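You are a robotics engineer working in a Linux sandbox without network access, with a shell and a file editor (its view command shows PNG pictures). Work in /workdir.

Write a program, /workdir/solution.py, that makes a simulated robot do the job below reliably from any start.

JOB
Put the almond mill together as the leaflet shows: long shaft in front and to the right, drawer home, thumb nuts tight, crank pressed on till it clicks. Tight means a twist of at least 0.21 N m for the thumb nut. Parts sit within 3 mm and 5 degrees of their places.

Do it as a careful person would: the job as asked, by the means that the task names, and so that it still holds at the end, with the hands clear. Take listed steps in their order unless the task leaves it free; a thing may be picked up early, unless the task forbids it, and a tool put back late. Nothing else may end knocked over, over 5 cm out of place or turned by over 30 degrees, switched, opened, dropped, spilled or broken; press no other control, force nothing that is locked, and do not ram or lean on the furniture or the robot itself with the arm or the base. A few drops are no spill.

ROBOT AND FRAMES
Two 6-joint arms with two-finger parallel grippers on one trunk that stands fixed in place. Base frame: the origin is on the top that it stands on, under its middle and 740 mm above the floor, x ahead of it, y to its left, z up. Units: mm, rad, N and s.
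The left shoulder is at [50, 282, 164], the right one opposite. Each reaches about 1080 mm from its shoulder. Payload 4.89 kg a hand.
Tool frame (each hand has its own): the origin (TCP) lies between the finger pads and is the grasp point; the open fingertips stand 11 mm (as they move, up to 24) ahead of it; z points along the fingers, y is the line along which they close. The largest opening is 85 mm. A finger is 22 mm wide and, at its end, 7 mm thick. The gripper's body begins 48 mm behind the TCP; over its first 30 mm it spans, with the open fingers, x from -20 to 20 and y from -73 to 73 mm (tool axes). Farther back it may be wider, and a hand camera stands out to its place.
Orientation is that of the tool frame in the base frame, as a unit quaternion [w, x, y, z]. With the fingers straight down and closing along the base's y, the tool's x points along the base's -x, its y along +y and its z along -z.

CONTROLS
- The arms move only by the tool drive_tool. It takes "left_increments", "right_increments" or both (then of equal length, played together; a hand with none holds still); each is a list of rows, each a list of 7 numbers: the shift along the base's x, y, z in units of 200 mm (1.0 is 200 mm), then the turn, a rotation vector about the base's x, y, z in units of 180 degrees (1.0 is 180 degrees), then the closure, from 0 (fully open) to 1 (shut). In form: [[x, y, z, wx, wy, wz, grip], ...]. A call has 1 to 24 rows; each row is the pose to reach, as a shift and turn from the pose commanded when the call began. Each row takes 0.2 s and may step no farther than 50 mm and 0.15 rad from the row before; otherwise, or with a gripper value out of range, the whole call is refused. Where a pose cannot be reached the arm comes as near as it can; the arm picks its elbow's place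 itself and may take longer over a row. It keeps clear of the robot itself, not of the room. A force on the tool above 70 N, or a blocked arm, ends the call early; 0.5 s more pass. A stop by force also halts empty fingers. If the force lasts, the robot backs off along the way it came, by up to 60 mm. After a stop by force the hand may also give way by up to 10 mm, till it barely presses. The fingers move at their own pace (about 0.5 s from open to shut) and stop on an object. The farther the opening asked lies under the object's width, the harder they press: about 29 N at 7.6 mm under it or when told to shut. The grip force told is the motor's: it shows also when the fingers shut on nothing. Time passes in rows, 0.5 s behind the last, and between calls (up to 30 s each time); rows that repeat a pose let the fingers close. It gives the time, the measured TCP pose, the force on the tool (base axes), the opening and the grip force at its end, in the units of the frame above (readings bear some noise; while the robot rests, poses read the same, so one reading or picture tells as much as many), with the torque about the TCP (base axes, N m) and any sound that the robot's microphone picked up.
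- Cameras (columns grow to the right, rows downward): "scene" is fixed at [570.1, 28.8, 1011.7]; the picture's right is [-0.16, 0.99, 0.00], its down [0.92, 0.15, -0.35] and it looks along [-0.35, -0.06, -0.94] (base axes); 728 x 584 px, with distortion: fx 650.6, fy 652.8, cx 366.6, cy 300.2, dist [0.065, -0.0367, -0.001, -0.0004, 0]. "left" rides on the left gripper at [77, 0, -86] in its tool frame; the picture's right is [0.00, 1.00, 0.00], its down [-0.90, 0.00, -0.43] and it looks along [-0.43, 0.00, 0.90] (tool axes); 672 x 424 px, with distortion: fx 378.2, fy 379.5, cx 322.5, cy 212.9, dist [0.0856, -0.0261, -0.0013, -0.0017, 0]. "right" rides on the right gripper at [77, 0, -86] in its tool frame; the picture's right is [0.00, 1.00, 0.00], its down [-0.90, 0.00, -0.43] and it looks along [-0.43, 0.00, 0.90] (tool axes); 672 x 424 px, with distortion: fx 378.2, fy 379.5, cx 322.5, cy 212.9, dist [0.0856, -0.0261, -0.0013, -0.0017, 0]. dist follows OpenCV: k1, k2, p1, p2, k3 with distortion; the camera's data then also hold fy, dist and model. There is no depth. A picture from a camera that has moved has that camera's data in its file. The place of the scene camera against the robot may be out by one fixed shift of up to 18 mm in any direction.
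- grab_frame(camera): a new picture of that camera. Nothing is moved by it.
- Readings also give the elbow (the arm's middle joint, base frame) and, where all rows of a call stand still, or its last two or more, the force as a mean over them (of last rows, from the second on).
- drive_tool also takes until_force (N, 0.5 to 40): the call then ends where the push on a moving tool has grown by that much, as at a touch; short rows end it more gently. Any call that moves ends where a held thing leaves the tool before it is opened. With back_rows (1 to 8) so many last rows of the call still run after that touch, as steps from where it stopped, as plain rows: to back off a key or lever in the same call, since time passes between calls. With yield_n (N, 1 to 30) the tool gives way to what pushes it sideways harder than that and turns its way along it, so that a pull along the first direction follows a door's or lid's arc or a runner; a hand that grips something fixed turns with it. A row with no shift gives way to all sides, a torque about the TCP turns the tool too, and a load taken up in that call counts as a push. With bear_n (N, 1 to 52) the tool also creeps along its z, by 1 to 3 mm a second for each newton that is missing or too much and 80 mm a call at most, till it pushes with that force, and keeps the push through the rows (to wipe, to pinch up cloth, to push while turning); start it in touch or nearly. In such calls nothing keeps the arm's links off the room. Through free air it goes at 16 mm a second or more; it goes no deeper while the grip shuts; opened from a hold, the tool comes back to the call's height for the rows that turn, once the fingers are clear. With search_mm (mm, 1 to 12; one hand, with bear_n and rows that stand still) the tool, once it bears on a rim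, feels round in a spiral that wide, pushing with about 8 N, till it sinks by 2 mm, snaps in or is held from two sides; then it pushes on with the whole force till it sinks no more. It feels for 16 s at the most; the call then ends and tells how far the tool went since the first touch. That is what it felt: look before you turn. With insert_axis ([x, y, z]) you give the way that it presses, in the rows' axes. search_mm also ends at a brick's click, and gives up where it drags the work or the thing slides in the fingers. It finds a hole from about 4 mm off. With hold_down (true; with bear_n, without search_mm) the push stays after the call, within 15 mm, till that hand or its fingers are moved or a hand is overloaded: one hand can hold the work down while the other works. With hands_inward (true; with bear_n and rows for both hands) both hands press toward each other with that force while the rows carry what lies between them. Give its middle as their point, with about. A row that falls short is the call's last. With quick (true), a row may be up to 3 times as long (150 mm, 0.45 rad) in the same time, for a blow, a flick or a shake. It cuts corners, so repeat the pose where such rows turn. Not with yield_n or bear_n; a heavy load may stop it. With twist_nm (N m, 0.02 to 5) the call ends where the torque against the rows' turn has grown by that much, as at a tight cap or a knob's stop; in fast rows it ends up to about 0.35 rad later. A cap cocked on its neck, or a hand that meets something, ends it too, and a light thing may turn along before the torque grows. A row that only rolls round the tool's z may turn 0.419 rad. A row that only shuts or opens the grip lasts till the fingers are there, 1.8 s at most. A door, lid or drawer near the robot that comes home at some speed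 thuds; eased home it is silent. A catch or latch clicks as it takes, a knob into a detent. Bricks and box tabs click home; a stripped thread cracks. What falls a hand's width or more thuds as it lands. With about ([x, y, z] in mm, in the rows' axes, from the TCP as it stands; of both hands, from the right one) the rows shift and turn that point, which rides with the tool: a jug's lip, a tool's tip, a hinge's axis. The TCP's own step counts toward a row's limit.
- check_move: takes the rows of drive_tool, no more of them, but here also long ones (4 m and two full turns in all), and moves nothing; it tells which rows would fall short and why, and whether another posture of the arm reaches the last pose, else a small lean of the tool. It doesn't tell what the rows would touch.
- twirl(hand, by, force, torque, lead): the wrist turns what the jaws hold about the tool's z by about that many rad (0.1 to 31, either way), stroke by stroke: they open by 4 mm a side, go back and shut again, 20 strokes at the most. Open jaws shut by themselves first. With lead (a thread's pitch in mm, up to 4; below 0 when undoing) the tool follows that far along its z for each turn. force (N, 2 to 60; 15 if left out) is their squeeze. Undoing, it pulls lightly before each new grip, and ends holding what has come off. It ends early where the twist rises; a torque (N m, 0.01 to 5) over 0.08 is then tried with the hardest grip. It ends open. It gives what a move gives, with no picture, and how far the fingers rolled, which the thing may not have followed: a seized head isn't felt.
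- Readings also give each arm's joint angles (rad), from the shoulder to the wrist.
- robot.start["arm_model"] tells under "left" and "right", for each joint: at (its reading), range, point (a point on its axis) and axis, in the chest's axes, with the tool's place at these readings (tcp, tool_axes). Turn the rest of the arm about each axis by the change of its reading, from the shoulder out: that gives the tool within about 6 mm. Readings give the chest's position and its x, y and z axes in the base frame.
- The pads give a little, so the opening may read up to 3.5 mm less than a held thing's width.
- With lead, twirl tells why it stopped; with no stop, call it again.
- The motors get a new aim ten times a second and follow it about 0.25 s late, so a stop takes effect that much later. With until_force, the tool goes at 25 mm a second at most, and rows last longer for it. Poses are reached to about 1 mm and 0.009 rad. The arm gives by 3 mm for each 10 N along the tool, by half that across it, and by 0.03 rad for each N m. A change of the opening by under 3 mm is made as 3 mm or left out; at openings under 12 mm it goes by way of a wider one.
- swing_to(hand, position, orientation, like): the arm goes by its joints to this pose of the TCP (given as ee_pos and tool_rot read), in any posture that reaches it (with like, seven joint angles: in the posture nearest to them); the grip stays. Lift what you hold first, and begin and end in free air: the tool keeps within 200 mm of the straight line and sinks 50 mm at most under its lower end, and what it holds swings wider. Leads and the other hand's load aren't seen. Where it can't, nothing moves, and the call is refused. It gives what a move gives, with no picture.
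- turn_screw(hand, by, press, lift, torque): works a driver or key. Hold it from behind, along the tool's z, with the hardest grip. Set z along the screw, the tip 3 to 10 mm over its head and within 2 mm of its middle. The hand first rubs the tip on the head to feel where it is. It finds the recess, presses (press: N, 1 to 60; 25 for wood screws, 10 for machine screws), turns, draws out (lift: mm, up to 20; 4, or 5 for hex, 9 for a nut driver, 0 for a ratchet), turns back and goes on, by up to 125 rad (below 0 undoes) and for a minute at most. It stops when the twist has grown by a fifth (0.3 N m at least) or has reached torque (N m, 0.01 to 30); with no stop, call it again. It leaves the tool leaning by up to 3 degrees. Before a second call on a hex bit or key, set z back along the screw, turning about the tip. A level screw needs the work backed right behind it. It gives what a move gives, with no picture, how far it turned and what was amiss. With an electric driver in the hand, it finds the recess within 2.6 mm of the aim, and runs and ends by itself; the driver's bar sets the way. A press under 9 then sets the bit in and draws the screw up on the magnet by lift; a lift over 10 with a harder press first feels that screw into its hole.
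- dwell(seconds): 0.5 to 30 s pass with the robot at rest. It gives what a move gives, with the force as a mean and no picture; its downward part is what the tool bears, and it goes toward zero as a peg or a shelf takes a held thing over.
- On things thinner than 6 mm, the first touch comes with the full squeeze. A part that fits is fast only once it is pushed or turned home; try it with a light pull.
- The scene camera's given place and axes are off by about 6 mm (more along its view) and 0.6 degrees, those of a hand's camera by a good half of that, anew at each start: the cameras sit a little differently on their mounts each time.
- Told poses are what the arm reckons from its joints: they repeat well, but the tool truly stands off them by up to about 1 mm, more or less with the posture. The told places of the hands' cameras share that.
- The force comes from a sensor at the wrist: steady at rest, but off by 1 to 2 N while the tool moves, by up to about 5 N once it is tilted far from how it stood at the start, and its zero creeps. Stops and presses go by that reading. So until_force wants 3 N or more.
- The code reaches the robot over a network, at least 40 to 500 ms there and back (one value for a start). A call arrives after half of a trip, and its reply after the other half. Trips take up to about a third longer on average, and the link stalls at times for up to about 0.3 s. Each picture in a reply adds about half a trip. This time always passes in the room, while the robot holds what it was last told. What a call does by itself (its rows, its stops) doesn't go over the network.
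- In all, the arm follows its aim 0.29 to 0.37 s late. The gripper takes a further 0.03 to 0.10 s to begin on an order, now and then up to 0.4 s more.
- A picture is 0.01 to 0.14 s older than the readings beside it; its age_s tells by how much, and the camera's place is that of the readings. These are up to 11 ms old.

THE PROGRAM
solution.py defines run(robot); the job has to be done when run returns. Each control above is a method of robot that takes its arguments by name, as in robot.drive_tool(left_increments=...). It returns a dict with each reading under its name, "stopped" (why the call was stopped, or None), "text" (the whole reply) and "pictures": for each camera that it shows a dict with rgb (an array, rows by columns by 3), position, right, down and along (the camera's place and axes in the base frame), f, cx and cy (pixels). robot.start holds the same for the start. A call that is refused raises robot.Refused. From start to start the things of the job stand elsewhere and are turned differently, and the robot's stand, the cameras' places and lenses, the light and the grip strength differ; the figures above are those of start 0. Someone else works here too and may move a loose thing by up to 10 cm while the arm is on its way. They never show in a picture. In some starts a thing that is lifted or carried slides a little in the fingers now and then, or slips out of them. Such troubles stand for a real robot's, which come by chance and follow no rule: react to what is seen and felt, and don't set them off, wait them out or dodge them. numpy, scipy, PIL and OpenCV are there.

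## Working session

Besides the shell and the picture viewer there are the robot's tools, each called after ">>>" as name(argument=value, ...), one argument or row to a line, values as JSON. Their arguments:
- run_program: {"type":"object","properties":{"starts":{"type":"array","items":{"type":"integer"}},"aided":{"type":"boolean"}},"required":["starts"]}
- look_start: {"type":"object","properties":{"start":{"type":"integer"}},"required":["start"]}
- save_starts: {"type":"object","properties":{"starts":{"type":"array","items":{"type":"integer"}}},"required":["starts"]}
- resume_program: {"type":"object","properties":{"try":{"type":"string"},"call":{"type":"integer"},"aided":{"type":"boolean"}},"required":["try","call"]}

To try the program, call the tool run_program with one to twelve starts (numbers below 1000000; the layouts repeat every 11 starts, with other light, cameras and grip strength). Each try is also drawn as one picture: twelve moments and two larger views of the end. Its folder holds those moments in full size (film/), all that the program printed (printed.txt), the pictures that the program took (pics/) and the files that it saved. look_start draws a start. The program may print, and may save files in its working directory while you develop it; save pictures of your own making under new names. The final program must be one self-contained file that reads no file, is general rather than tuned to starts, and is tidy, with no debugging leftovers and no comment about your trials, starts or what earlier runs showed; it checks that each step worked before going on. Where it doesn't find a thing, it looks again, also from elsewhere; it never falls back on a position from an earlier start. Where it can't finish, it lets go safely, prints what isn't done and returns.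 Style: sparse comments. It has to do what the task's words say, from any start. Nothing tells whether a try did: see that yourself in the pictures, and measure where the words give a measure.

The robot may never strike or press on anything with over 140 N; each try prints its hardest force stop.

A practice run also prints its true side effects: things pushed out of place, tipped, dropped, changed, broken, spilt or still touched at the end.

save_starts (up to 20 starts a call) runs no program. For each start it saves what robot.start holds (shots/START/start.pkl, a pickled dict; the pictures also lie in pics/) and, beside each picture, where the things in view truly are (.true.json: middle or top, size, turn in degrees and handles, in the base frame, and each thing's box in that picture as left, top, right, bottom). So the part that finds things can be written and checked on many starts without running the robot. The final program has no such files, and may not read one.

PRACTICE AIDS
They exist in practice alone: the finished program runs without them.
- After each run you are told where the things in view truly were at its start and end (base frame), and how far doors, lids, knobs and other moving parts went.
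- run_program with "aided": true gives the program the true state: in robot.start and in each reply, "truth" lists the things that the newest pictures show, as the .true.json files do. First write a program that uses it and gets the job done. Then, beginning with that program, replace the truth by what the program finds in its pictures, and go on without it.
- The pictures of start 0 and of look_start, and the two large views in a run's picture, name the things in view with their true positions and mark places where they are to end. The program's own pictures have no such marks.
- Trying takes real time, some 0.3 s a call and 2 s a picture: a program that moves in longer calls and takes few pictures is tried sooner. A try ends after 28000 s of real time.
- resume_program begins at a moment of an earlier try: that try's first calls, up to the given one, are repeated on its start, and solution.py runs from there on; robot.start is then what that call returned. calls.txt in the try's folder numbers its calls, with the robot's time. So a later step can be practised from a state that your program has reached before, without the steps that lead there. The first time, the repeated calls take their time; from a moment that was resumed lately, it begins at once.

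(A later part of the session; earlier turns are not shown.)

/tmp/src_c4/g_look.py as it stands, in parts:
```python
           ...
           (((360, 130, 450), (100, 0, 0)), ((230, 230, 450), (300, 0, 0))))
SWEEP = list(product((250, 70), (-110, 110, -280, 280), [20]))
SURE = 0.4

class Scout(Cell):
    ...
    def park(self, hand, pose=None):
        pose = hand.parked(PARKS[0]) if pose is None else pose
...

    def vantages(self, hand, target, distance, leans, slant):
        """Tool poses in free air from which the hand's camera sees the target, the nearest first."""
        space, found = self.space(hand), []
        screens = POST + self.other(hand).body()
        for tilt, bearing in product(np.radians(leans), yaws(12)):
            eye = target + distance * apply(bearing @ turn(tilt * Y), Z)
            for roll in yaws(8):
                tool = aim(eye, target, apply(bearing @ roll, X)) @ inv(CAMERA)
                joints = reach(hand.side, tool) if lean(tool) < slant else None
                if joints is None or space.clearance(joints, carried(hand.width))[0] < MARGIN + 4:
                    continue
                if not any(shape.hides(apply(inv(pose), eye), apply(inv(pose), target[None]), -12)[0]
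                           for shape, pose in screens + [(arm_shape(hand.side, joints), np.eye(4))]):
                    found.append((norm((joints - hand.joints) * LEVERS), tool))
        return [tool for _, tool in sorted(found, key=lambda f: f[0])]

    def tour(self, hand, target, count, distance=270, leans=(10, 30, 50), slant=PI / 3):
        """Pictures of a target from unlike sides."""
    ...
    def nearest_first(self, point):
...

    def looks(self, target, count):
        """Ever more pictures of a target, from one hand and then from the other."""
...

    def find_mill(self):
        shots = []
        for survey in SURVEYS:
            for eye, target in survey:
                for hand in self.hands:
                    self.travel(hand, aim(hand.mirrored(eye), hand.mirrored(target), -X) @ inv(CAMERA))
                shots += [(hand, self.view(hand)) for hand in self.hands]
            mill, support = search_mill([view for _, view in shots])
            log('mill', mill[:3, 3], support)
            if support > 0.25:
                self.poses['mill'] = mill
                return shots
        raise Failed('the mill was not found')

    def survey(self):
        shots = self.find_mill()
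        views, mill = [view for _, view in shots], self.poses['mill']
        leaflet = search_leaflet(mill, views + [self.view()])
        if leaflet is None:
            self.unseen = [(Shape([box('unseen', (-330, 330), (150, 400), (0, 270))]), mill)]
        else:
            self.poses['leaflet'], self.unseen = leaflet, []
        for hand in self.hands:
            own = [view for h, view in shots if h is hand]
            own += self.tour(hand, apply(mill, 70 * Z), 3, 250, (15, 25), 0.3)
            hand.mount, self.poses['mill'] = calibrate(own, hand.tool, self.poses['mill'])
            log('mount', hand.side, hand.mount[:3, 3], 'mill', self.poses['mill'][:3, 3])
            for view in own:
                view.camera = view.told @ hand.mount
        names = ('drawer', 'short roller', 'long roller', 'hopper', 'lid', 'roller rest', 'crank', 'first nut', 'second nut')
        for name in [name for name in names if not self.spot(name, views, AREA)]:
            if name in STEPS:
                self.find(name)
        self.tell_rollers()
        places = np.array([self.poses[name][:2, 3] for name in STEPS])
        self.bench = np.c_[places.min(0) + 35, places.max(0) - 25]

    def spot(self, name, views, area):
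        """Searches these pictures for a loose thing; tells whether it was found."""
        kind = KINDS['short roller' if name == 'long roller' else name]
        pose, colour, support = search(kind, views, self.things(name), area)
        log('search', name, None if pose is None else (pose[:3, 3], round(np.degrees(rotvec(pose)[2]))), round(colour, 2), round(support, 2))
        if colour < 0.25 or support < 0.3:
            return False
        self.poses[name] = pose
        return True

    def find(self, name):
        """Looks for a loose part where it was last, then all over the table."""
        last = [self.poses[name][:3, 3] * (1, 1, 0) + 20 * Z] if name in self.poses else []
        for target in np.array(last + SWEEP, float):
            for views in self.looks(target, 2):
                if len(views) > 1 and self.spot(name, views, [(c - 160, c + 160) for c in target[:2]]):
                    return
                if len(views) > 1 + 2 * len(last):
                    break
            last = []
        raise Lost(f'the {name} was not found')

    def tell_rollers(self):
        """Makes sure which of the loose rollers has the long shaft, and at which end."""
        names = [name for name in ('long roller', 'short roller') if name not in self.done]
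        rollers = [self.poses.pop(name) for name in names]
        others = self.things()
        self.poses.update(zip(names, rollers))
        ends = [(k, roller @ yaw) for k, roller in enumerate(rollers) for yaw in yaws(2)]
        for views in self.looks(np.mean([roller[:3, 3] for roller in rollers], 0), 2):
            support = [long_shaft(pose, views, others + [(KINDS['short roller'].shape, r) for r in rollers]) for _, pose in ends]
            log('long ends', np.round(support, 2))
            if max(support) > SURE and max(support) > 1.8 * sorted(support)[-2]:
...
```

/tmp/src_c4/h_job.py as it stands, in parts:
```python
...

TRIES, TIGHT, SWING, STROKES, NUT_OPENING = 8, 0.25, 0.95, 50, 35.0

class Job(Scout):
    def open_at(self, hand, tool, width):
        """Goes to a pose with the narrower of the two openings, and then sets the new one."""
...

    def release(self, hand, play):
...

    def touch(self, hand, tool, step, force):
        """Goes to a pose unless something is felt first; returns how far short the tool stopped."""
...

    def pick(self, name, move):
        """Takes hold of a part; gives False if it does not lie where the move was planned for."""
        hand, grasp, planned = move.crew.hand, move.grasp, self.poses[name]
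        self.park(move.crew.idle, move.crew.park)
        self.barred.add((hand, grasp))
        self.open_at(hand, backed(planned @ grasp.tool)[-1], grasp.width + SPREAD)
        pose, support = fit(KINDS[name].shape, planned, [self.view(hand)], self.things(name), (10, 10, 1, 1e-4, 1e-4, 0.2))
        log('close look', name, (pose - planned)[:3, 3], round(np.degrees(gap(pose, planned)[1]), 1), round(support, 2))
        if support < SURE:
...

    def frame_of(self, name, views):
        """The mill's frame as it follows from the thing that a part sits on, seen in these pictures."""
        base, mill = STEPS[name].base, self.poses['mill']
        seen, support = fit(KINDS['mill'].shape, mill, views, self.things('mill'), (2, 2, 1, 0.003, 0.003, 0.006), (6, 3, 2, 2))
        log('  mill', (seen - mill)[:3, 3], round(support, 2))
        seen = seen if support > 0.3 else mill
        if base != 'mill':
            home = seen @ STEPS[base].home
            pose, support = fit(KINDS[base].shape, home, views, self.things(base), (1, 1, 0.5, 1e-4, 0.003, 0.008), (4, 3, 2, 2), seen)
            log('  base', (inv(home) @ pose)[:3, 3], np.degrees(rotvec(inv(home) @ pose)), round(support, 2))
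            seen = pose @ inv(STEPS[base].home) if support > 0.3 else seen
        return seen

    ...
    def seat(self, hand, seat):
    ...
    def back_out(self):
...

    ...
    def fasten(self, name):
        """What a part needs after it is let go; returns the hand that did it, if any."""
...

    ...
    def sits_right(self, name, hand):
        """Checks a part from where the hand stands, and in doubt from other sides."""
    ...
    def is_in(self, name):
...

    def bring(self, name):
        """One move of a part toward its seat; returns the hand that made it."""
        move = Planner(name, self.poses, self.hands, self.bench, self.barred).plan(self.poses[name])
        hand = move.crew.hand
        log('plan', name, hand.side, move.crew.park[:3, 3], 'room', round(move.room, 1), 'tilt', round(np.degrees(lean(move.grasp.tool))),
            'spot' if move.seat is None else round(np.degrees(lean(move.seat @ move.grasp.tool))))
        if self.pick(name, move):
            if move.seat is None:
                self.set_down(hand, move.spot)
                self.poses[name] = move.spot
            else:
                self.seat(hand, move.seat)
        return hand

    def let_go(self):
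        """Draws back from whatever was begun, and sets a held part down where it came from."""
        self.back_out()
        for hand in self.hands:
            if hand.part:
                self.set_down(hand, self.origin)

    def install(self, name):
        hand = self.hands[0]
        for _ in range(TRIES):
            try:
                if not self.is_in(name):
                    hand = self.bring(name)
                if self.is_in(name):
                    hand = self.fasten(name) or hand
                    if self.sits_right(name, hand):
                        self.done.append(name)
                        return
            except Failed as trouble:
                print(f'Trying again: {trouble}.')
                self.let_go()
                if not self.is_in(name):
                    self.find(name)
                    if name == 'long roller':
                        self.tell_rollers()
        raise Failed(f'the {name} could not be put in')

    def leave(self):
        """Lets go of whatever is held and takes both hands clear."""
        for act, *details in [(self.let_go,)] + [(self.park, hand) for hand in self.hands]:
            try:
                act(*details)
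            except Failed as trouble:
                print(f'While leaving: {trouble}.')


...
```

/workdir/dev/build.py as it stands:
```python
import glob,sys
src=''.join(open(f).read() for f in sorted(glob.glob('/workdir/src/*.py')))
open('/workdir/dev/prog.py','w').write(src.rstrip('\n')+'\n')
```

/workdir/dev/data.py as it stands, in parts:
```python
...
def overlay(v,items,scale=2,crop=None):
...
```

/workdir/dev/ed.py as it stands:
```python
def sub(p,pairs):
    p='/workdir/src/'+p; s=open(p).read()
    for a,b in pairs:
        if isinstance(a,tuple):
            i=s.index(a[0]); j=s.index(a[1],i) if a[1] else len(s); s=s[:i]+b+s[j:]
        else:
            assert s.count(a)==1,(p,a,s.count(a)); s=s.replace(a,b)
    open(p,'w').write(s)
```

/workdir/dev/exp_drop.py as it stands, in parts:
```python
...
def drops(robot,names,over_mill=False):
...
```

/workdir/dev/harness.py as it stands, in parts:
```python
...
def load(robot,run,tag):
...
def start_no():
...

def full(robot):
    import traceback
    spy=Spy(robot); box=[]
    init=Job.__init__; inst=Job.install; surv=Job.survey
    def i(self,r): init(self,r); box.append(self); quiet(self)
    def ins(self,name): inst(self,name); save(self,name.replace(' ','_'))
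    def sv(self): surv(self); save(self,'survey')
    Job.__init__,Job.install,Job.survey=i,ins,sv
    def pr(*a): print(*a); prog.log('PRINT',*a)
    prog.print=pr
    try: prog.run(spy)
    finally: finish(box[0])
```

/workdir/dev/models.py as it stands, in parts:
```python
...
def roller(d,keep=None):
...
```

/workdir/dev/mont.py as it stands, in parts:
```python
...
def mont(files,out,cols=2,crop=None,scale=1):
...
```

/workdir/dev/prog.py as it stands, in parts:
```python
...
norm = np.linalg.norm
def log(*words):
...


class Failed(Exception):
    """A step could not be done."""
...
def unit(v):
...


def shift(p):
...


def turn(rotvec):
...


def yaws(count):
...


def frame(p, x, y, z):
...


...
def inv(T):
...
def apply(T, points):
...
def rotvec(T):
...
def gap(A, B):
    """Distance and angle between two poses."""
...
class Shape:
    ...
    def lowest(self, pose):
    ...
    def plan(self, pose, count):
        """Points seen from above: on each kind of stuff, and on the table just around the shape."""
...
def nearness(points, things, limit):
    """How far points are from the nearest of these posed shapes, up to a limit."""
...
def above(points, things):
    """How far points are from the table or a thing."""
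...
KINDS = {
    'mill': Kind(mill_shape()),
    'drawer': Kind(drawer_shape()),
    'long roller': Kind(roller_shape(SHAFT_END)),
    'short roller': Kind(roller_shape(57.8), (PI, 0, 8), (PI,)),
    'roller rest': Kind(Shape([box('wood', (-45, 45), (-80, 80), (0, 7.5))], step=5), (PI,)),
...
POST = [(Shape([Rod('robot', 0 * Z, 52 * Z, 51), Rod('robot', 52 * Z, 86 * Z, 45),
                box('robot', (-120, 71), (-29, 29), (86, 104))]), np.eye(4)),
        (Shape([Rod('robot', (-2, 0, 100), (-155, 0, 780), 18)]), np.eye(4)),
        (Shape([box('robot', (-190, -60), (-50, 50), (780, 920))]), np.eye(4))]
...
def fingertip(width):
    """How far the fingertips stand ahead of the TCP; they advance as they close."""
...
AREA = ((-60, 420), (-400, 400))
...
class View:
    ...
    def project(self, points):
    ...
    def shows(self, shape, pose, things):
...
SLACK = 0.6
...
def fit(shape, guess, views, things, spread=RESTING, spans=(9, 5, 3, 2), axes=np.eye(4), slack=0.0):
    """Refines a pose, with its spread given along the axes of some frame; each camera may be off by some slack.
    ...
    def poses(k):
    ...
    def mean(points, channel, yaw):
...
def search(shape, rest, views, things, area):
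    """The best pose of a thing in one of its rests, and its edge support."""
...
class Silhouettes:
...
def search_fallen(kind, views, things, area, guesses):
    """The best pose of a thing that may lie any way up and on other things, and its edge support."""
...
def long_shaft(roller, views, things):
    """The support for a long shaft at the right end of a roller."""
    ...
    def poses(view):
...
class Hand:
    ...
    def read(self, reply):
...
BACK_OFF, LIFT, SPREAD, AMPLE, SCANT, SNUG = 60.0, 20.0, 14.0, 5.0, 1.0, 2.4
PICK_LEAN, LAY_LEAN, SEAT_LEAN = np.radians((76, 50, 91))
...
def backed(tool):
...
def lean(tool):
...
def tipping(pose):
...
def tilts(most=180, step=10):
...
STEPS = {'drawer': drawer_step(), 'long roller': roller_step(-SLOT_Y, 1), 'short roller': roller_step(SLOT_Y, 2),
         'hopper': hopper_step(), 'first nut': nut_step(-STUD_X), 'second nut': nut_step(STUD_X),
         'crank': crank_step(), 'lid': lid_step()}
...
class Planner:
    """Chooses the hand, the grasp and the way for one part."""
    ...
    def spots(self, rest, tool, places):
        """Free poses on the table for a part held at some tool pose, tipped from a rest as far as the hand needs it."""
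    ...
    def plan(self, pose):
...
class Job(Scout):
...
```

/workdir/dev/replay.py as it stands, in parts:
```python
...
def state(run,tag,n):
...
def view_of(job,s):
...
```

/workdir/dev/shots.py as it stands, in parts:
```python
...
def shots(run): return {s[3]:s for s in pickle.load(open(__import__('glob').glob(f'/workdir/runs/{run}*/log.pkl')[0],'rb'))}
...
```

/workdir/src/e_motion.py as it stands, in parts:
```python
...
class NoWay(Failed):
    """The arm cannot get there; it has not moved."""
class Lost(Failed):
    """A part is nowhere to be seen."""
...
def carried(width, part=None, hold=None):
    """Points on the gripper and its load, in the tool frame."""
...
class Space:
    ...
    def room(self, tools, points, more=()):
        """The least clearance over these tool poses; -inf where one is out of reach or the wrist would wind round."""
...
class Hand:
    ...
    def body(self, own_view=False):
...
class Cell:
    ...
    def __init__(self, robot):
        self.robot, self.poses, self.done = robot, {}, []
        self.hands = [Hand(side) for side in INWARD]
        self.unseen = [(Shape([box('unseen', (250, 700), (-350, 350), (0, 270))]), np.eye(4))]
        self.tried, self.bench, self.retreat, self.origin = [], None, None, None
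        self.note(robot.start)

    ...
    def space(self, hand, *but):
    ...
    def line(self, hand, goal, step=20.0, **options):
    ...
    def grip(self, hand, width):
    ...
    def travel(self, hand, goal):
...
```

```bash
cd /workdir/dev; python3 - <<'EOF'
from ed import sub
sub('e_motion.py',[("self.tried, self.bench, self.retreat, self.origin = [], None, None, None","self.tried, self.retreat, self.origin = [], None, None")])
sub('g_look.py',[
("SWEEP = list(product((250, 70), (-110, 110, -280, 280), [20]))\nSURE = 0.4","SWEEP = list(product((60, 230, 400), (-300, -110, 110, 300), [20]))\nSURE, PLAIN = 0.4, 0.72"),
("""        screens = POST + self.other(hand).body()
""","""        screens = POST + self.other(hand).body()
        mill = [(KINDS['mill'].shape, self.poses['mill'])]
        screens += mill if nearness(target[None], mill, 20)[0] > 15 else []
"""),
("""    def find_mill(self):""","""    def pictures(self, target, distance):
        tours = (self.tour(hand, target, 3, distance) for hand in self.nearest_first(target))
        return list(islice(chain.from_iterable(tours), 3))

    def find_mill(self):"""),
(("        names = ('drawer'",None),'''        names = ('drawer', 'short roller', 'long roller', 'hopper', 'lid', 'roller rest', 'crank', 'first nut', 'second nut')
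        for name in names:
            kind = KINDS[name.replace('long', 'short')]
            pose, support = search(kind.shape, kind.rests[0], views, self.things(), AREA)
            log('search', name, None if pose is None else (pose[:3, 3], round(np.degrees(rotvec(pose)[2]))), round(support, 2))
            if support > SURE:
                self.poses[name] = pose
        for name in names:
            if name in STEPS and name not in self.poses:
                self.find(name)
        self.tell_rollers()

    def spot(self, name, target, guesses, distance):
        """Takes pictures of a place and searches them for a part, however it lies."""
        kind, views = KINDS[name.replace('long', 'short')], self.pictures(target, distance)
        area = [(c - 0.6 * distance, c + 0.6 * distance) for c in target[:2]]
        pose, support = search_fallen(kind, views, self.things(name), area, guesses) if len(views) > 1 else (None, 0)
        log('spot', name, target, len(views), None if pose is None else (apply(pose, kind.shape.middle), round(np.degrees(tipping(pose))), round(kind.shape.lowest(pose), 1)), round(support, 2))
        return pose, support

    def find(self, name):
        """Looks for a part below where it was last, then all over the table; in doubt, again from nearer."""
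        shape, last = KINDS[name].shape, [self.poses[name]] if name in self.poses else []
        targets = [np.array(place, float) for place in SWEEP] + [apply(self.poses['mill'], 140 * Z)]
        for pose in last:
            drop = apply(pose, shape.middle) - np.outer(np.arange(0, 1000, 5), Z)
            below = drop[np.argmax(above(drop, self.things(name)) < 22)]
            targets = [below] + sorted(targets, key=lambda target: norm((target - below)[:2]))
        for target in targets:
            pose, support = self.spot(name, target, last, 270)
            if support > SURE and (support < PLAIN or norm(pose[:3, 3] - target) > 80):
                self.poses[name] = pose
                pose, support = self.spot(name, apply(pose, shape.middle), [pose], min(160 + 2 * shape.radius, 270))
            if support > SURE + 0.05:
                self.poses[name] = pose
                return
        raise Lost(f'the {name} was not found')

    def tell_rollers(self):
        """Makes sure which of the loose rollers has the long shaft, and at which end."""
        names, shape = ('long roller', 'short roller'), KINDS['short roller'].shape
        rollers, others, support = [self.poses[name] for name in names], self.things(*names), np.zeros(4)
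        for views in self.looks(np.mean([roller[:3, 3] for roller in rollers], 0), 3):
            rollers = [fit(shape, roller, views, others, (3, 3, 1, 1e-4, 1e-4, 0.03), slack=SLACK)[0] for roller in rollers]
            ends = [roller @ yaw for roller in rollers for yaw in yaws(2)]
            support = np.array([long_shaft(end, views, others + [(shape, roller) for roller in rollers]) for end in ends])
            log('long ends', np.round(support, 2))
            if support.max() > max(SURE, 1.8 * np.sort(support)[-2]):
                break
        if support.max() < max(0.25, 1.2 * np.sort(support)[-2]):
            raise Failed('the long shaft could not be told')
        self.poses['long roller'], self.poses['short roller'] = ends[support.argmax()], rollers[1 - support.argmax() // 2]


''')])
sub('h_job.py',[
("TRIES, TIGHT, SWING, STROKES, NUT_OPENING = 8,","TRIES, TIGHT, SWING, STROKES, NUT_OPENING = 12,"),
(("    def pick(self","    def frame_of"),'''    def glance(self, hand, name, spread, spans):
        """A loose part's pose in a new picture; None if it is not there, unchanged if that place is hidden."""
        shape, view, things = KINDS[name].shape, self.view(hand), self.things(name)
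        pose, support = fit(shape, self.poses[name], [view], things, spread, spans)
        log('glance', name, round(hand.width, 1), (pose - self.poses[name])[:3, 3], round(np.degrees(gap(pose, self.poses[name])[1]), 1), round(support, 2))
        if not view.shows(shape, self.poses[name], things):
            return self.poses[name]
        return pose if support > SURE else None

    def pick(self, name, move):
        """Takes hold of a part; gives False if it does not lie quite where the move was planned for."""
        hand, grasp, planned = move.crew.hand, move.grasp, self.poses[name]
        self.tried.append((hand, planned, planned @ grasp.tool))
        self.park(move.crew.idle, move.crew.park)
        self.open_at(hand, backed(planned @ grasp.tool)[-1], grasp.width + SPREAD)
        pose = self.glance(hand, name, (10, 10, 1, 1e-4, 1e-4, 0.2), (9, 5, 3, 2))
        if pose is None:
            raise Failed(f'the {name} is not where it was')
        self.poses[name], tool = pose, pose @ grasp.tool
        if gap(tool, planned @ grasp.tool)[0] > 6 or gap(pose, planned)[1] > 0.1:
            self.tried.pop()
            return False
        self.line(hand, backed(tool)[-1])
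        self.retreat = hand, hand.tool
        if self.touch(hand, tool, 4, 8) > 2 or gap(hand.tool, tool)[0] > 3:
            raise Failed(f'the hand did not get round the {name}')
        self.grip(hand, 0)
        held = self.glance(hand, name, (4, 4, 0.4, 1e-4, 1e-4, 0.1), (14, 9, 5, 3, 2, 2))
        if abs(hand.width - grasp.width) > min(4, grasp.width / 2) or held is None or gap(held, pose)[0] > 5:
            if hand.width > 1:
                self.grip(hand, hand.width + SPREAD)
            raise Failed(f'the fingers missed the {name}')
        hand.part, hand.hold, hand.span = name, inv(hand.tool) @ held, hand.width
        self.origin, self.retreat = held, None
        self.line(hand, shift(LIFT * Z) @ hand.tool, 8)
        return True

    def check_hold(self, hand, view):
        """Follows the held part if it has slid or swung in the fingers."""
        name, closing = hand.part, hand.tool[:3, 1]
        shape, things, level = KINDS[name].shape, self.things(name), unit(np.cross(closing, Z))
        axes, pinch = frame(0 * Z, level, closing, np.cross(level, closing)), shift((fingertip(hand.width) - 6) * Z)
        pose, support = fit(shape, self.poses[name], [view], things, (0.5, 0.5, 3, 0.02, 0.04, 0.01), (9, 5, 3, 2, 2), axes)
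        swung = [hand.tool @ pinch @ turn(a * Y) @ inv(pinch) @ hand.hold for a in (tilts(90, 15) if support < 0.6 else [0])]
        other = max((fit(shape, guess, [view], things, (6, 0.7, 8, 0.02, 0.3, 0.04), (22, 14, 9, 5, 3, 2, 2), axes) for guess in swung),
                    key=lambda f: f[1])
        log('  held', *[(((inv(hand.tool) @ f[0]) - hand.hold)[:3, 3], np.degrees(rotvec(inv(hand.tool) @ f[0] @ inv(hand.hold))), round(float(f[1]), 2)) for f in ((pose, support), other)])
        if other[1] > support + 0.1:
            pose, support = other
        moved = gap(pose, self.poses[name])
        if support > 0.3 and np.any(np.greater(moved, (0.5, 0.008))):
            self.poses[name], hand.hold = pose, inv(hand.tool) @ pose
        if support < 0.3 or moved[1] > 0.4:
            raise Failed(f'the {name} does not sit right in the fingers')

    def set_down(self, hand, spot):
        name, tool = hand.part, spot @ inv(hand.hold)
        self.travel(hand, shift(2 * LIFT * Z) @ tool)
        self.touch(hand, shift(-4 * Z) @ tool, 2, 5)
        self.release(hand, SPREAD / 2)
        self.poses[name] = spot

    def put_back(self, hand):
        """Sets the held part down where it came from, or else on any free spot."""
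        planner, tool = Planner(hand.part, self.poses, self.hands, []), inv(hand.hold)
        places, points = planner.places(self.origin, hand), carried(hand.width + SPREAD)
        was = [self.origin] if self.origin[2, 3] < 35 else []
        for spot in chain(was, *(planner.spots(rest, tool, places) for rest in was + [np.eye(4)])):
            if lean(spot @ tool) < PICK_LEAN and self.space(hand).room(backed(spot @ tool), points) > 0:
                try:
                    return self.set_down(hand, spot)
                except NoWay:
                    continue
        raise NoWay(f'there is no place for the {hand.part}')

'''),
(("    def bring(self","    def leave"),'''    def bring(self, name):
        """One move of a part toward its seat; returns the hand that made it."""
        move = Planner(name, self.poses, self.hands, self.tried).plan(self.poses[name])
        hand = move.crew.hand
        log('plan', name, hand.side, move.crew.park[:3, 3], 'room', round(move.room, 1), 'lean', round(np.degrees(lean(self.poses[name] @ move.grasp.tool))),
            ('spot', move.spot[:2, 3], round(np.degrees(tipping(move.spot)))) if move.seat is None else round(np.degrees(lean(move.seat @ move.grasp.tool))))
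        if self.pick(name, move):
            if move.seat is None:
                self.set_down(hand, move.spot)
                self.find(name)
            else:
                self.seat(hand, move.seat)
        return hand

    def let_go(self):
        """Draws back from whatever was begun, and sets a held part down."""
        self.back_out()
        for hand in self.hands:
            if hand.part:
                self.put_back(hand)

    def install(self, name):
        hand, unsure = self.hands[0], False
        for _ in range(TRIES):
            try:
                if unsure:
                    self.let_go()
                    self.find(name)
                    if name == 'long roller' and not self.is_in(name):
                        self.tell_rollers()
                    unsure = False
                if not self.is_in(name):
                    hand = self.bring(name)
                if self.is_in(name):
                    hand = self.fasten(name) or hand
                    if self.sits_right(name, hand):
                        self.done.append(name)
                        return
            except Lost:
                raise
            except Failed as trouble:
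                print(f'Trying again: {trouble}.')
                unsure = True
        raise Failed(f'the {name} could not be put in')

'''),
])
EOF
python3 build.py; cat > /tmp/t5.py <<'EOF'
import sys; sys.path.insert(0,'/workdir/dev')
from replay import *
from data import overlay
import time,prog
ims=[]
def show(job,name,views,pose):
    kind=KINDS[name]
    for v in views[:3]:
        u=v.project(apply(pose,kind.shape.middle)).astype(int); w=110
        ims.append(overlay(v,[(kind.shape,pose)],2,(u[0]-w,u[1]-w,u[0]+w,u[1]+w)))
run='027_start5'; rec=pickle.load(open(f'/workdir/runs/{run}/drops.pkl','rb')); job,sh=state(run,'survey',rec[0]['calls'][0])
for n in ('first nut','second nut','crank','drawer','hopper','lid'): job.poses.pop(n)
for r in rec[6:]:
    name=r['name']; views=[view_of(job,sh[n]) for n in r['calls'][:3]]; t=time.time(); kind=KINDS['short roller']
    pose,sup=search_fallen(kind,views,job.things(name),[(c-160,c+160) for c in r['last'][:2,3]],[r['last']])
    print(name,pose[:3,3],kind.shape.lowest(pose),pose[:3,0],sup,time.time()-t); job.poses[name]=pose; show(job,'short roller',views,pose)
run='026_start30'; sh=shots(run); print([n for n in sh if n>430][:14])
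job,sh=state(run,'crank',439)
views=[view_of(job,sh[n]) for n in [n for n in sh if n>451][:4]]; t=time.time()
c=job.poses['mill'][:2,3]
for k in (3,4):
    pose,sup=search_fallen(KINDS['lid'],views[:k],job.things('lid'),[(x-160,x+160) for x in c],[])
    print('lid',(inv(job.poses['mill'])@pose)[:3],sup,time.time()-t)
show(job,'lid',views,pose)
mont(ims,'/tmp/a.png',cols=3)
EOF
OMP_NUM_THREADS=1 python3 /tmp/t5.py
```

```text
long roller [ 265.52 -237.5    30.48] 8.321691364962753 [-0.06  1.    0.01] 0.6958119456053298 6.457603216171265
short roller [371.73 -60.42  22.  ] 0.00012117353876917036 [-0.32  0.95 -0.  ] 0.2397335438342266 5.734616041183472
[436, 440, 443, 445, 447, 449, 454, 456, 460, 462, 464, 466, 469, 471]Traceback (most recent call last):
  File "/tmp/t5.py", line 18, in <module>
    job,sh=state(run,'crank',439)
           ~~~~~^^^^^^^^^^^^^^^^^
  File "/workdir/dev/replay.py", line 7, in state
    r=R(); r.start=sh[n][2]; job=Job(r); job.__dict__.update(d['extra'])
                   ~~^^^
KeyError: 439
```

View /tmp/a.png

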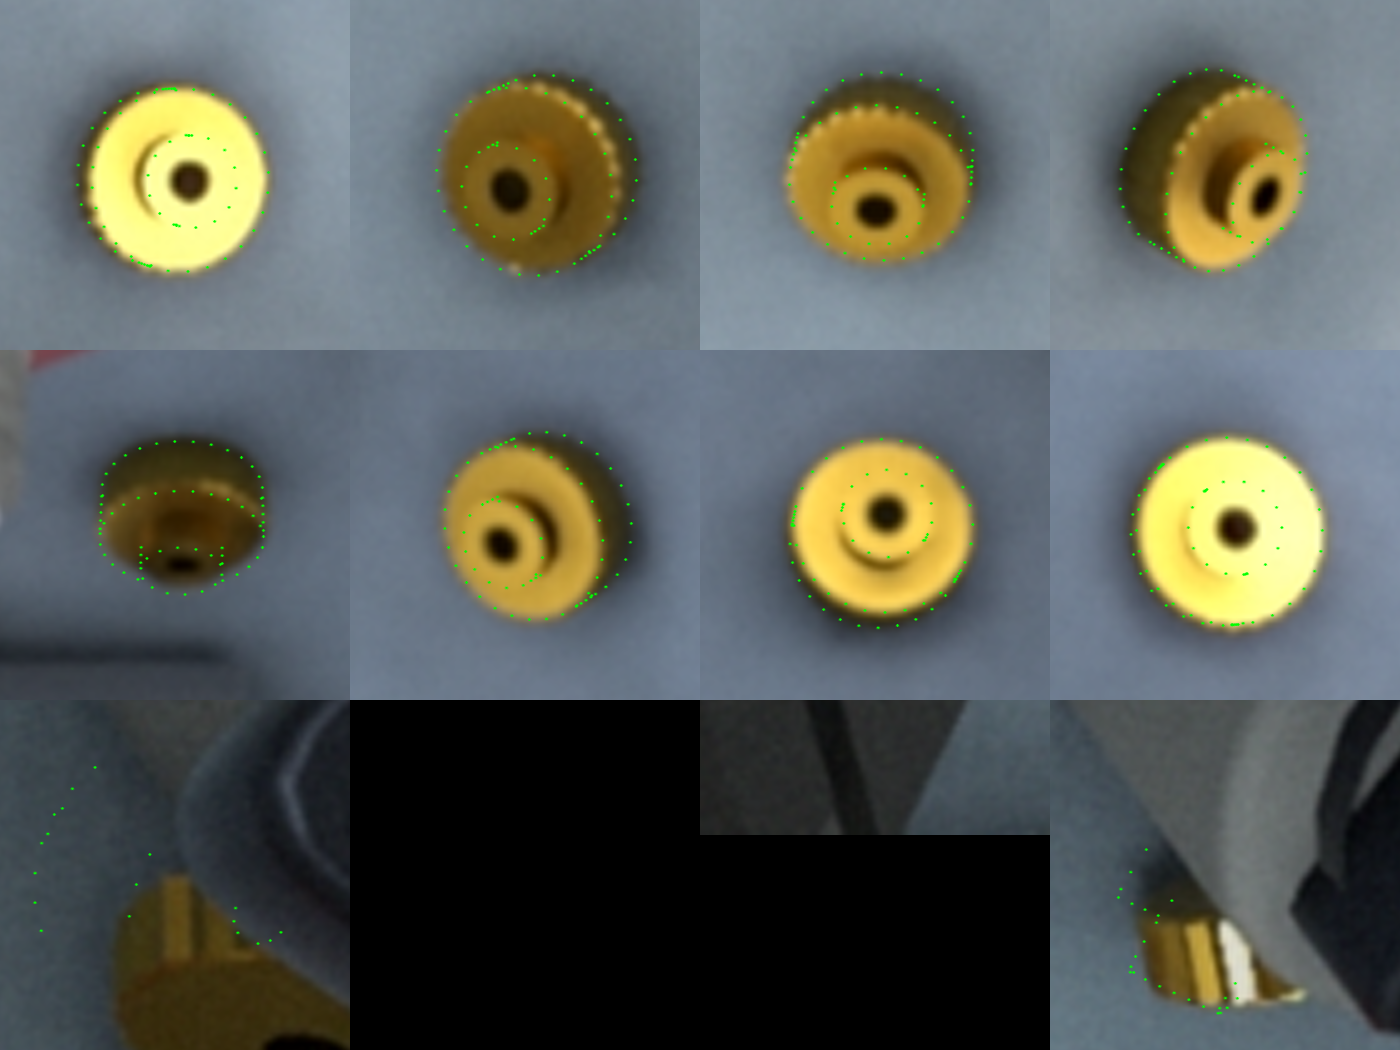

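```bash
cd /workdir/dev; sed -i "s/state(run,'crank',439)/state(run,'crank',440)/" /tmp/t5.py; OMP_NUM_THREADS=1 python3 /tmp/t5.py
```

```text
long roller [ 265.52 -237.5    30.48] 8.321691364962753 [-0.06  1.    0.01] 0.6958119456053298 7.983881235122681
short roller [371.73 -60.42  22.  ] 0.00012117353876917036 [-0.32  0.95 -0.  ] 0.2397335438342266 6.744385242462158
[436, 440, 443, 445, 447, 449, 454, 456, 460, 462, 464, 466, 469, 471]
lid [[  0.14  -0.07   0.99 -47.8 ]
 [ -0.95  -0.3    0.11  41.02]
 [  0.29  -0.95  -0.11 212.46]] 0.3040993865964418 4.865405321121216
lid [[  0.14  -0.07   0.99 -47.8 ]
 [ -0.95  -0.3    0.11  41.02]
 [  0.29  -0.95  -0.11 212.46]] 0.30409938659648295 9.790127515792847
```

View /tmp/a.png

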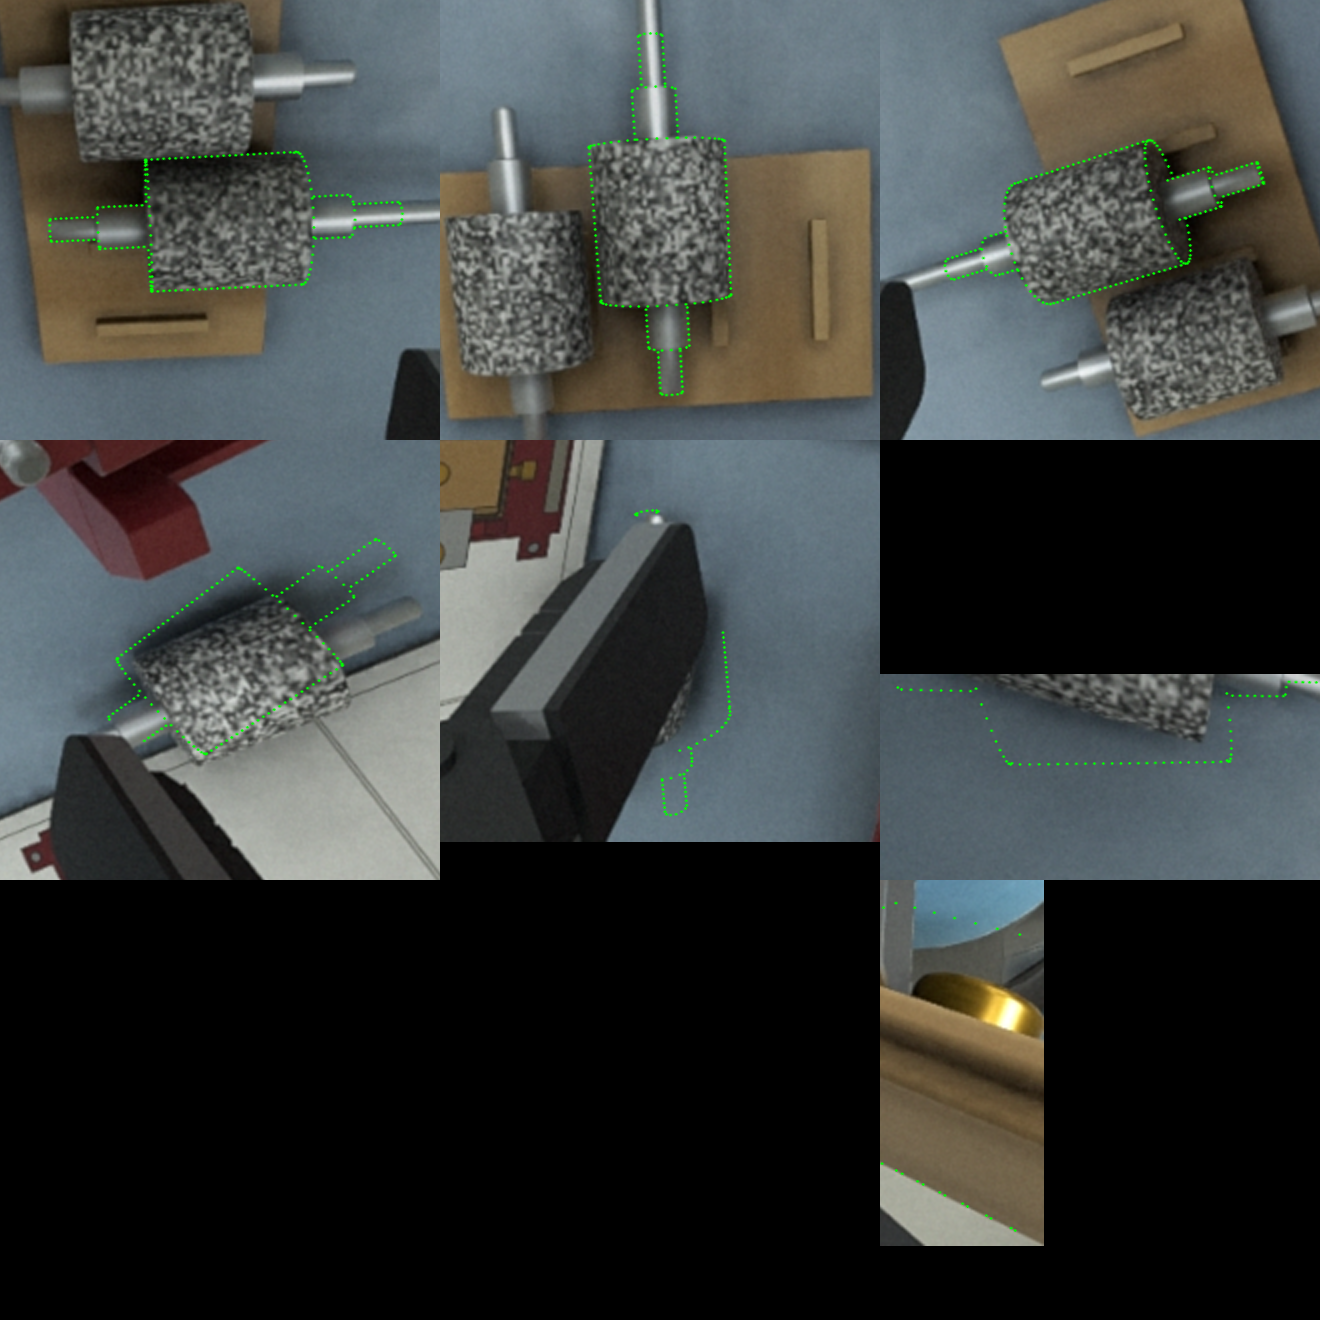

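```bash
cd /workdir/dev; python3 - <<'EOF'
from ed import sub
sub('g_look.py',[("""            if support > SURE and (support < PLAIN or norm(pose[:3, 3] - target) > 80):
                self.poses[name] = pose
""","""            if support > SURE / 2 and (support < PLAIN or norm(pose[:3, 3] - target) > 80):
""")])
s=open('harness.py').read()
s=s.replace("def full(robot):","def full(robot,drop=(),late=False,run=None):")
s=s.replace("    try: prog.run(spy)\n","""    rng=np.random.default_rng(start_no()); todo=list(drop); drv=Job.drive
    def drive(self,hand,poses,**o):
        if hand.part in todo and sys._getframe(1).f_code.co_name=='travel' and sys._getframe(2).f_code.co_name=='seat':
            todo.remove(hand.part); k=max(2,int(len(poses)*(rng.uniform(.75,1) if late else rng.uniform(.1,1))))
            prog.log('INJECT',hand.part,k,len(poses)); name=hand.part
            drv(self,hand,poses[:k-1]); hand.part=None; hand.closure=max(0,1-(hand.width+25)/85); drv(self,hand,[poses[k-1]]*3)
            hand.part=name; hand.closure=1.0; return drv(self,hand,[hand.tool])
        return drv(self,hand,poses,**o)
    Job.drive=drive
    try: (run or prog.run)(spy)
""")
open('harness.py','w').write(s)
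EOF
python3 build.py; cat > ../solution.py <<'EOF'
import sys; sys.path.insert(0,'/workdir/dev')
from harness import full
def run(robot):
    full(robot,['hopper','first nut','second nut','crank','lid'])
EOF
```

```text
(no output)
```

>>> run_program(
  starts=[1,3,6,9],
  aided=true,
)

```text
start 1: the program ran to its end; ended at 599 s after 215 calls; force stops 0; side effects: am nut2 on the floor; picture: runs/028_start1/film.png
truly, at the start (base frame, mm): flour drawer middle [88.0, 171.0, 21.0], turned -90.0 degrees; short shaft roller middle [278.0, -147.0, 30.0], turned -10.0 degrees; long shaft roller middle [191.0, -152.0, 30.0], turned 4.0 degrees; mill hopper middle [290.0, 158.0, 28.0], turned -155.0 degrees; thumb nut middle [-2.0, -77.0, 9.0], turned -88.0 degrees; thumb nut middle [47.0, -84.0, 9.0], turned -101.0 degrees; mill crank middle [62.0, -278.0, 9.0], turned -21.0 degrees; leaflet middle [499.0, 94.0, 133.0], turned -91.0 degrees
truly, at the end (base frame, mm): flour drawer middle [202.0, 10.0, 29.0], turned -90.0 degrees; short shaft roller middle [237.0, 10.0, 98.0], turned -1.0 degrees; long shaft roller middle [192.0, -13.0, 98.0], turned 180.0 degrees; mill hopper middle [214.0, 9.0, 153.0], turned 90.0 degrees; hopper lid middle [217.0, 340.0, 17.0], turned -126.0 degrees; thumb nut middle [-2.0, -77.0, 9.0], turned -88.0 degrees; thumb nut middle [161.0, 364.0, 20.0], turned 54.0 degrees; mill crank middle [62.0, -278.0, 9.0], turned -21.0 degrees; roller rest middle [237.0, -138.0, 7.0], turned -102.0 degrees; leaflet middle [499.0, 94.0, 133.0], turned -91.0 degrees
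Trying again: the hopper slipped out of the hand.
Trying again: the first nut slipped out of the hand.
Trying again: the first nut slipped out of the hand.
Trying again: the right arm was held up: None.
Trying again: the right arm was held up: None.
Trying again: the right arm was held up: None.
Trying again: the right arm was held up: None.
Trying again: the right arm was held up: None.
Trying again: the right arm was held up: None.
Trying again: the right arm was held up: None.
Trying again: the right arm was held up: None.
Trying again: the right arm was held up: None.
Trying again: the right arm was held up: None.
Stopped: the first nut could not be put in.
While leaving: the right arm was held up: None.
While leaving: the first nut slipped out of the hand.
Not done: first nut, second nut, crank, lid.

start 3: the program ran to its end; ended at 1164 s after 442 calls; force stops 0; side effects: am nut1 on the floor; picture: runs/028_start3/film.png
truly, at the start (base frame, mm): flour drawer middle [315.0, -81.0, 21.0], turned 80.0 degrees; short shaft roller middle [61.0, 232.0, 30.0], turned 171.0 degrees; long shaft roller middle [148.0, 241.0, 30.0], turned -174.0 degrees; mill hopper middle [41.0, -168.0, 28.0], turned 104.0 degrees; hopper lid middle [243.0, -233.0, 17.0], turned -13.0 degrees; thumb nut middle [187.0, -78.0, 9.0], turned 29.0 degrees; thumb nut middle [300.0, 84.0, 9.0], turned -28.0 degrees; mill crank middle [316.0, 263.0, 9.0], turned 167.0 degrees
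truly, at the end (base frame, mm): flour drawer middle [146.0, 39.0, 29.0], turned 91.0 degrees; short shaft roller middle [112.0, 40.0, 98.0], turned 0.0 degrees; long shaft roller middle [158.0, 64.0, 98.0], turned 0.0 degrees; mill hopper middle [134.0, 39.0, 153.0], turned 89.0 degrees; hopper lid middle [243.0, -233.0, 17.0], turned -13.0 degrees; thumb nut middle [135.0, -28.0, 137.0], turned -44.0 degrees; mill crank middle [316.0, 263.0, 9.0], turned 167.0 degrees; roller rest middle [103.0, 225.0, 7.0], turned 80.0 degrees
Trying again: the drawer is not where it was.
Trying again: the hopper slipped out of the hand.
Trying again: the first nut slipped out of the hand.
Trying again: the first nut slipped out of the hand.
Trying again: the second nut slipped out of the hand.
Stopped: the second nut was not found.
Not done: second nut, crank, lid.

start 6: the program ran to its end; ended at 1187 s after 568 calls; force stops 0; side effects: am nut2 was dropped, not set down; am hopper was dropped, not set down; am lid was dropped, not set down; picture: runs/028_start6/film.png
truly, at the start (base frame, mm): flour drawer middle [34.0, 127.0, 21.0], turned -92.0 degrees; short shaft roller middle [271.0, -194.0, 30.0], turned -3.0 degrees; long shaft roller middle [185.0, -211.0, 30.0], turned 12.0 degrees; mill hopper middle [341.0, 305.0, 28.0], turned 138.0 degrees; hopper lid middle [84.0, 261.0, 17.0], turned 86.0 degrees; thumb nut middle [164.0, -49.0, 9.0], turned -115.0 degrees; thumb nut middle [80.0, -150.0, 9.0], turned -122.0 degrees; mill crank middle [66.0, -246.0, 9.0], turned 1.0 degrees; leaflet middle [449.0, -38.0, 133.0], turned -92.0 degrees
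truly, at the end (base frame, mm): flour drawer middle [205.0, 61.0, 29.0], turned -89.0 degrees; long shaft roller middle [192.0, 38.0, 98.0], turned -180.0 degrees; mill hopper middle [214.0, 59.0, 153.0], turned 90.0 degrees; hopper lid middle [215.0, 59.0, 191.0], turned -90.0 degrees; thumb nut middle [215.0, -8.0, 137.0], turned -128.0 degrees; thumb nut middle [215.0, 128.0, 137.0], turned -143.0 degrees; mill crank middle [192.0, -59.0, 68.0], turned 179.0 degrees; roller rest middle [229.0, -191.0, 7.0], turned -94.0 degrees; gun barrel middle [280.0, -530.0, 45.0], turned -90.0 degrees; round nozzle middle [175.0, -474.0, 22.0], turned -90.0 degrees; leaflet middle [451.0, -42.0, 133.0], turned -93.0 degrees; nozzle block middle [175.0, -510.0, 11.0], turned -90.0 degrees; star nozzle middle [175.0, -546.0, 22.0], turned -90.0 degrees
Trying again: the hopper slipped out of the hand.
Trying again: the first nut slipped out of the hand.
Trying again: the second nut slipped out of the hand.
Trying again: the crank slipped out of the hand.
Trying again: the lid slipped out of the hand.
The almond mill is together.

start 9: the program ran to its end; ended at 2004 s after 672 calls; force stops 0; side effects: none; picture: runs/028_start9/film.png
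truly, at the start (base frame, mm): flour drawer middle [48.0, 173.0, 21.0], turned -93.0 degrees; short shaft roller middle [310.0, -240.0, 30.0], turned -7.0 degrees; long shaft roller middle [224.0, -251.0, 30.0], turned 8.0 degrees; mill hopper middle [297.0, 191.0, 28.0], turned 61.0 degrees; hopper lid middle [124.0, 294.0, 17.0], turned 168.0 degrees; thumb nut middle [130.0, -172.0, 9.0], turned 19.0 degrees; thumb nut middle [186.0, -133.0, 9.0], turned -78.0 degrees; mill crank middle [84.0, -274.0, 9.0], turned -4.0 degrees; leaflet middle [499.0, 14.0, 133.0], turned -87.0 degrees
truly, at the end (base frame, mm): flour drawer middle [205.0, 11.0, 29.0], turned -90.0 degrees; short shaft roller middle [237.0, 10.0, 98.0], turned 0.0 degrees; long shaft roller middle [192.0, -12.0, 98.0], turned -180.0 degrees; mill hopper middle [216.0, 9.0, 153.0], turned 89.0 degrees; hopper lid middle [216.0, 8.0, 191.0], turned -91.0 degrees; thumb nut middle [215.0, -58.0, 137.0], turned -127.0 degrees; thumb nut middle [215.0, 78.0, 137.0], turned -10.0 degrees; mill crank middle [192.0, -110.0, 68.0], turned 180.0 degrees; roller rest middle [269.0, -234.0, 7.0], turned -98.0 degrees; gun barrel middle [280.0, -580.0, 45.0], turned -90.0 degrees; round nozzle middle [175.0, -524.0, 22.0], turned -90.0 degrees; leaflet middle [517.0, 15.0, 133.0], turned -89.0 degrees; nozzle block middle [175.0, -560.0, 11.0], turned -90.0 degrees; star nozzle middle [175.0, -596.0, 22.0], turned -90.0 degrees
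Trying again: the fingers missed the drawer.
Trying again: the drawer slipped out of the hand.
Trying again: the hopper slipped out of the hand.
Trying again: the first nut slipped out of the hand.
Trying again: the first nut slipped out of the hand.
Trying again: the left hand has no room there.
Trying again: the second nut slipped out of the hand.
Trying again: the crank slipped out of the hand.
Trying again: the lid slipped out of the hand.
The almond mill is together.
```

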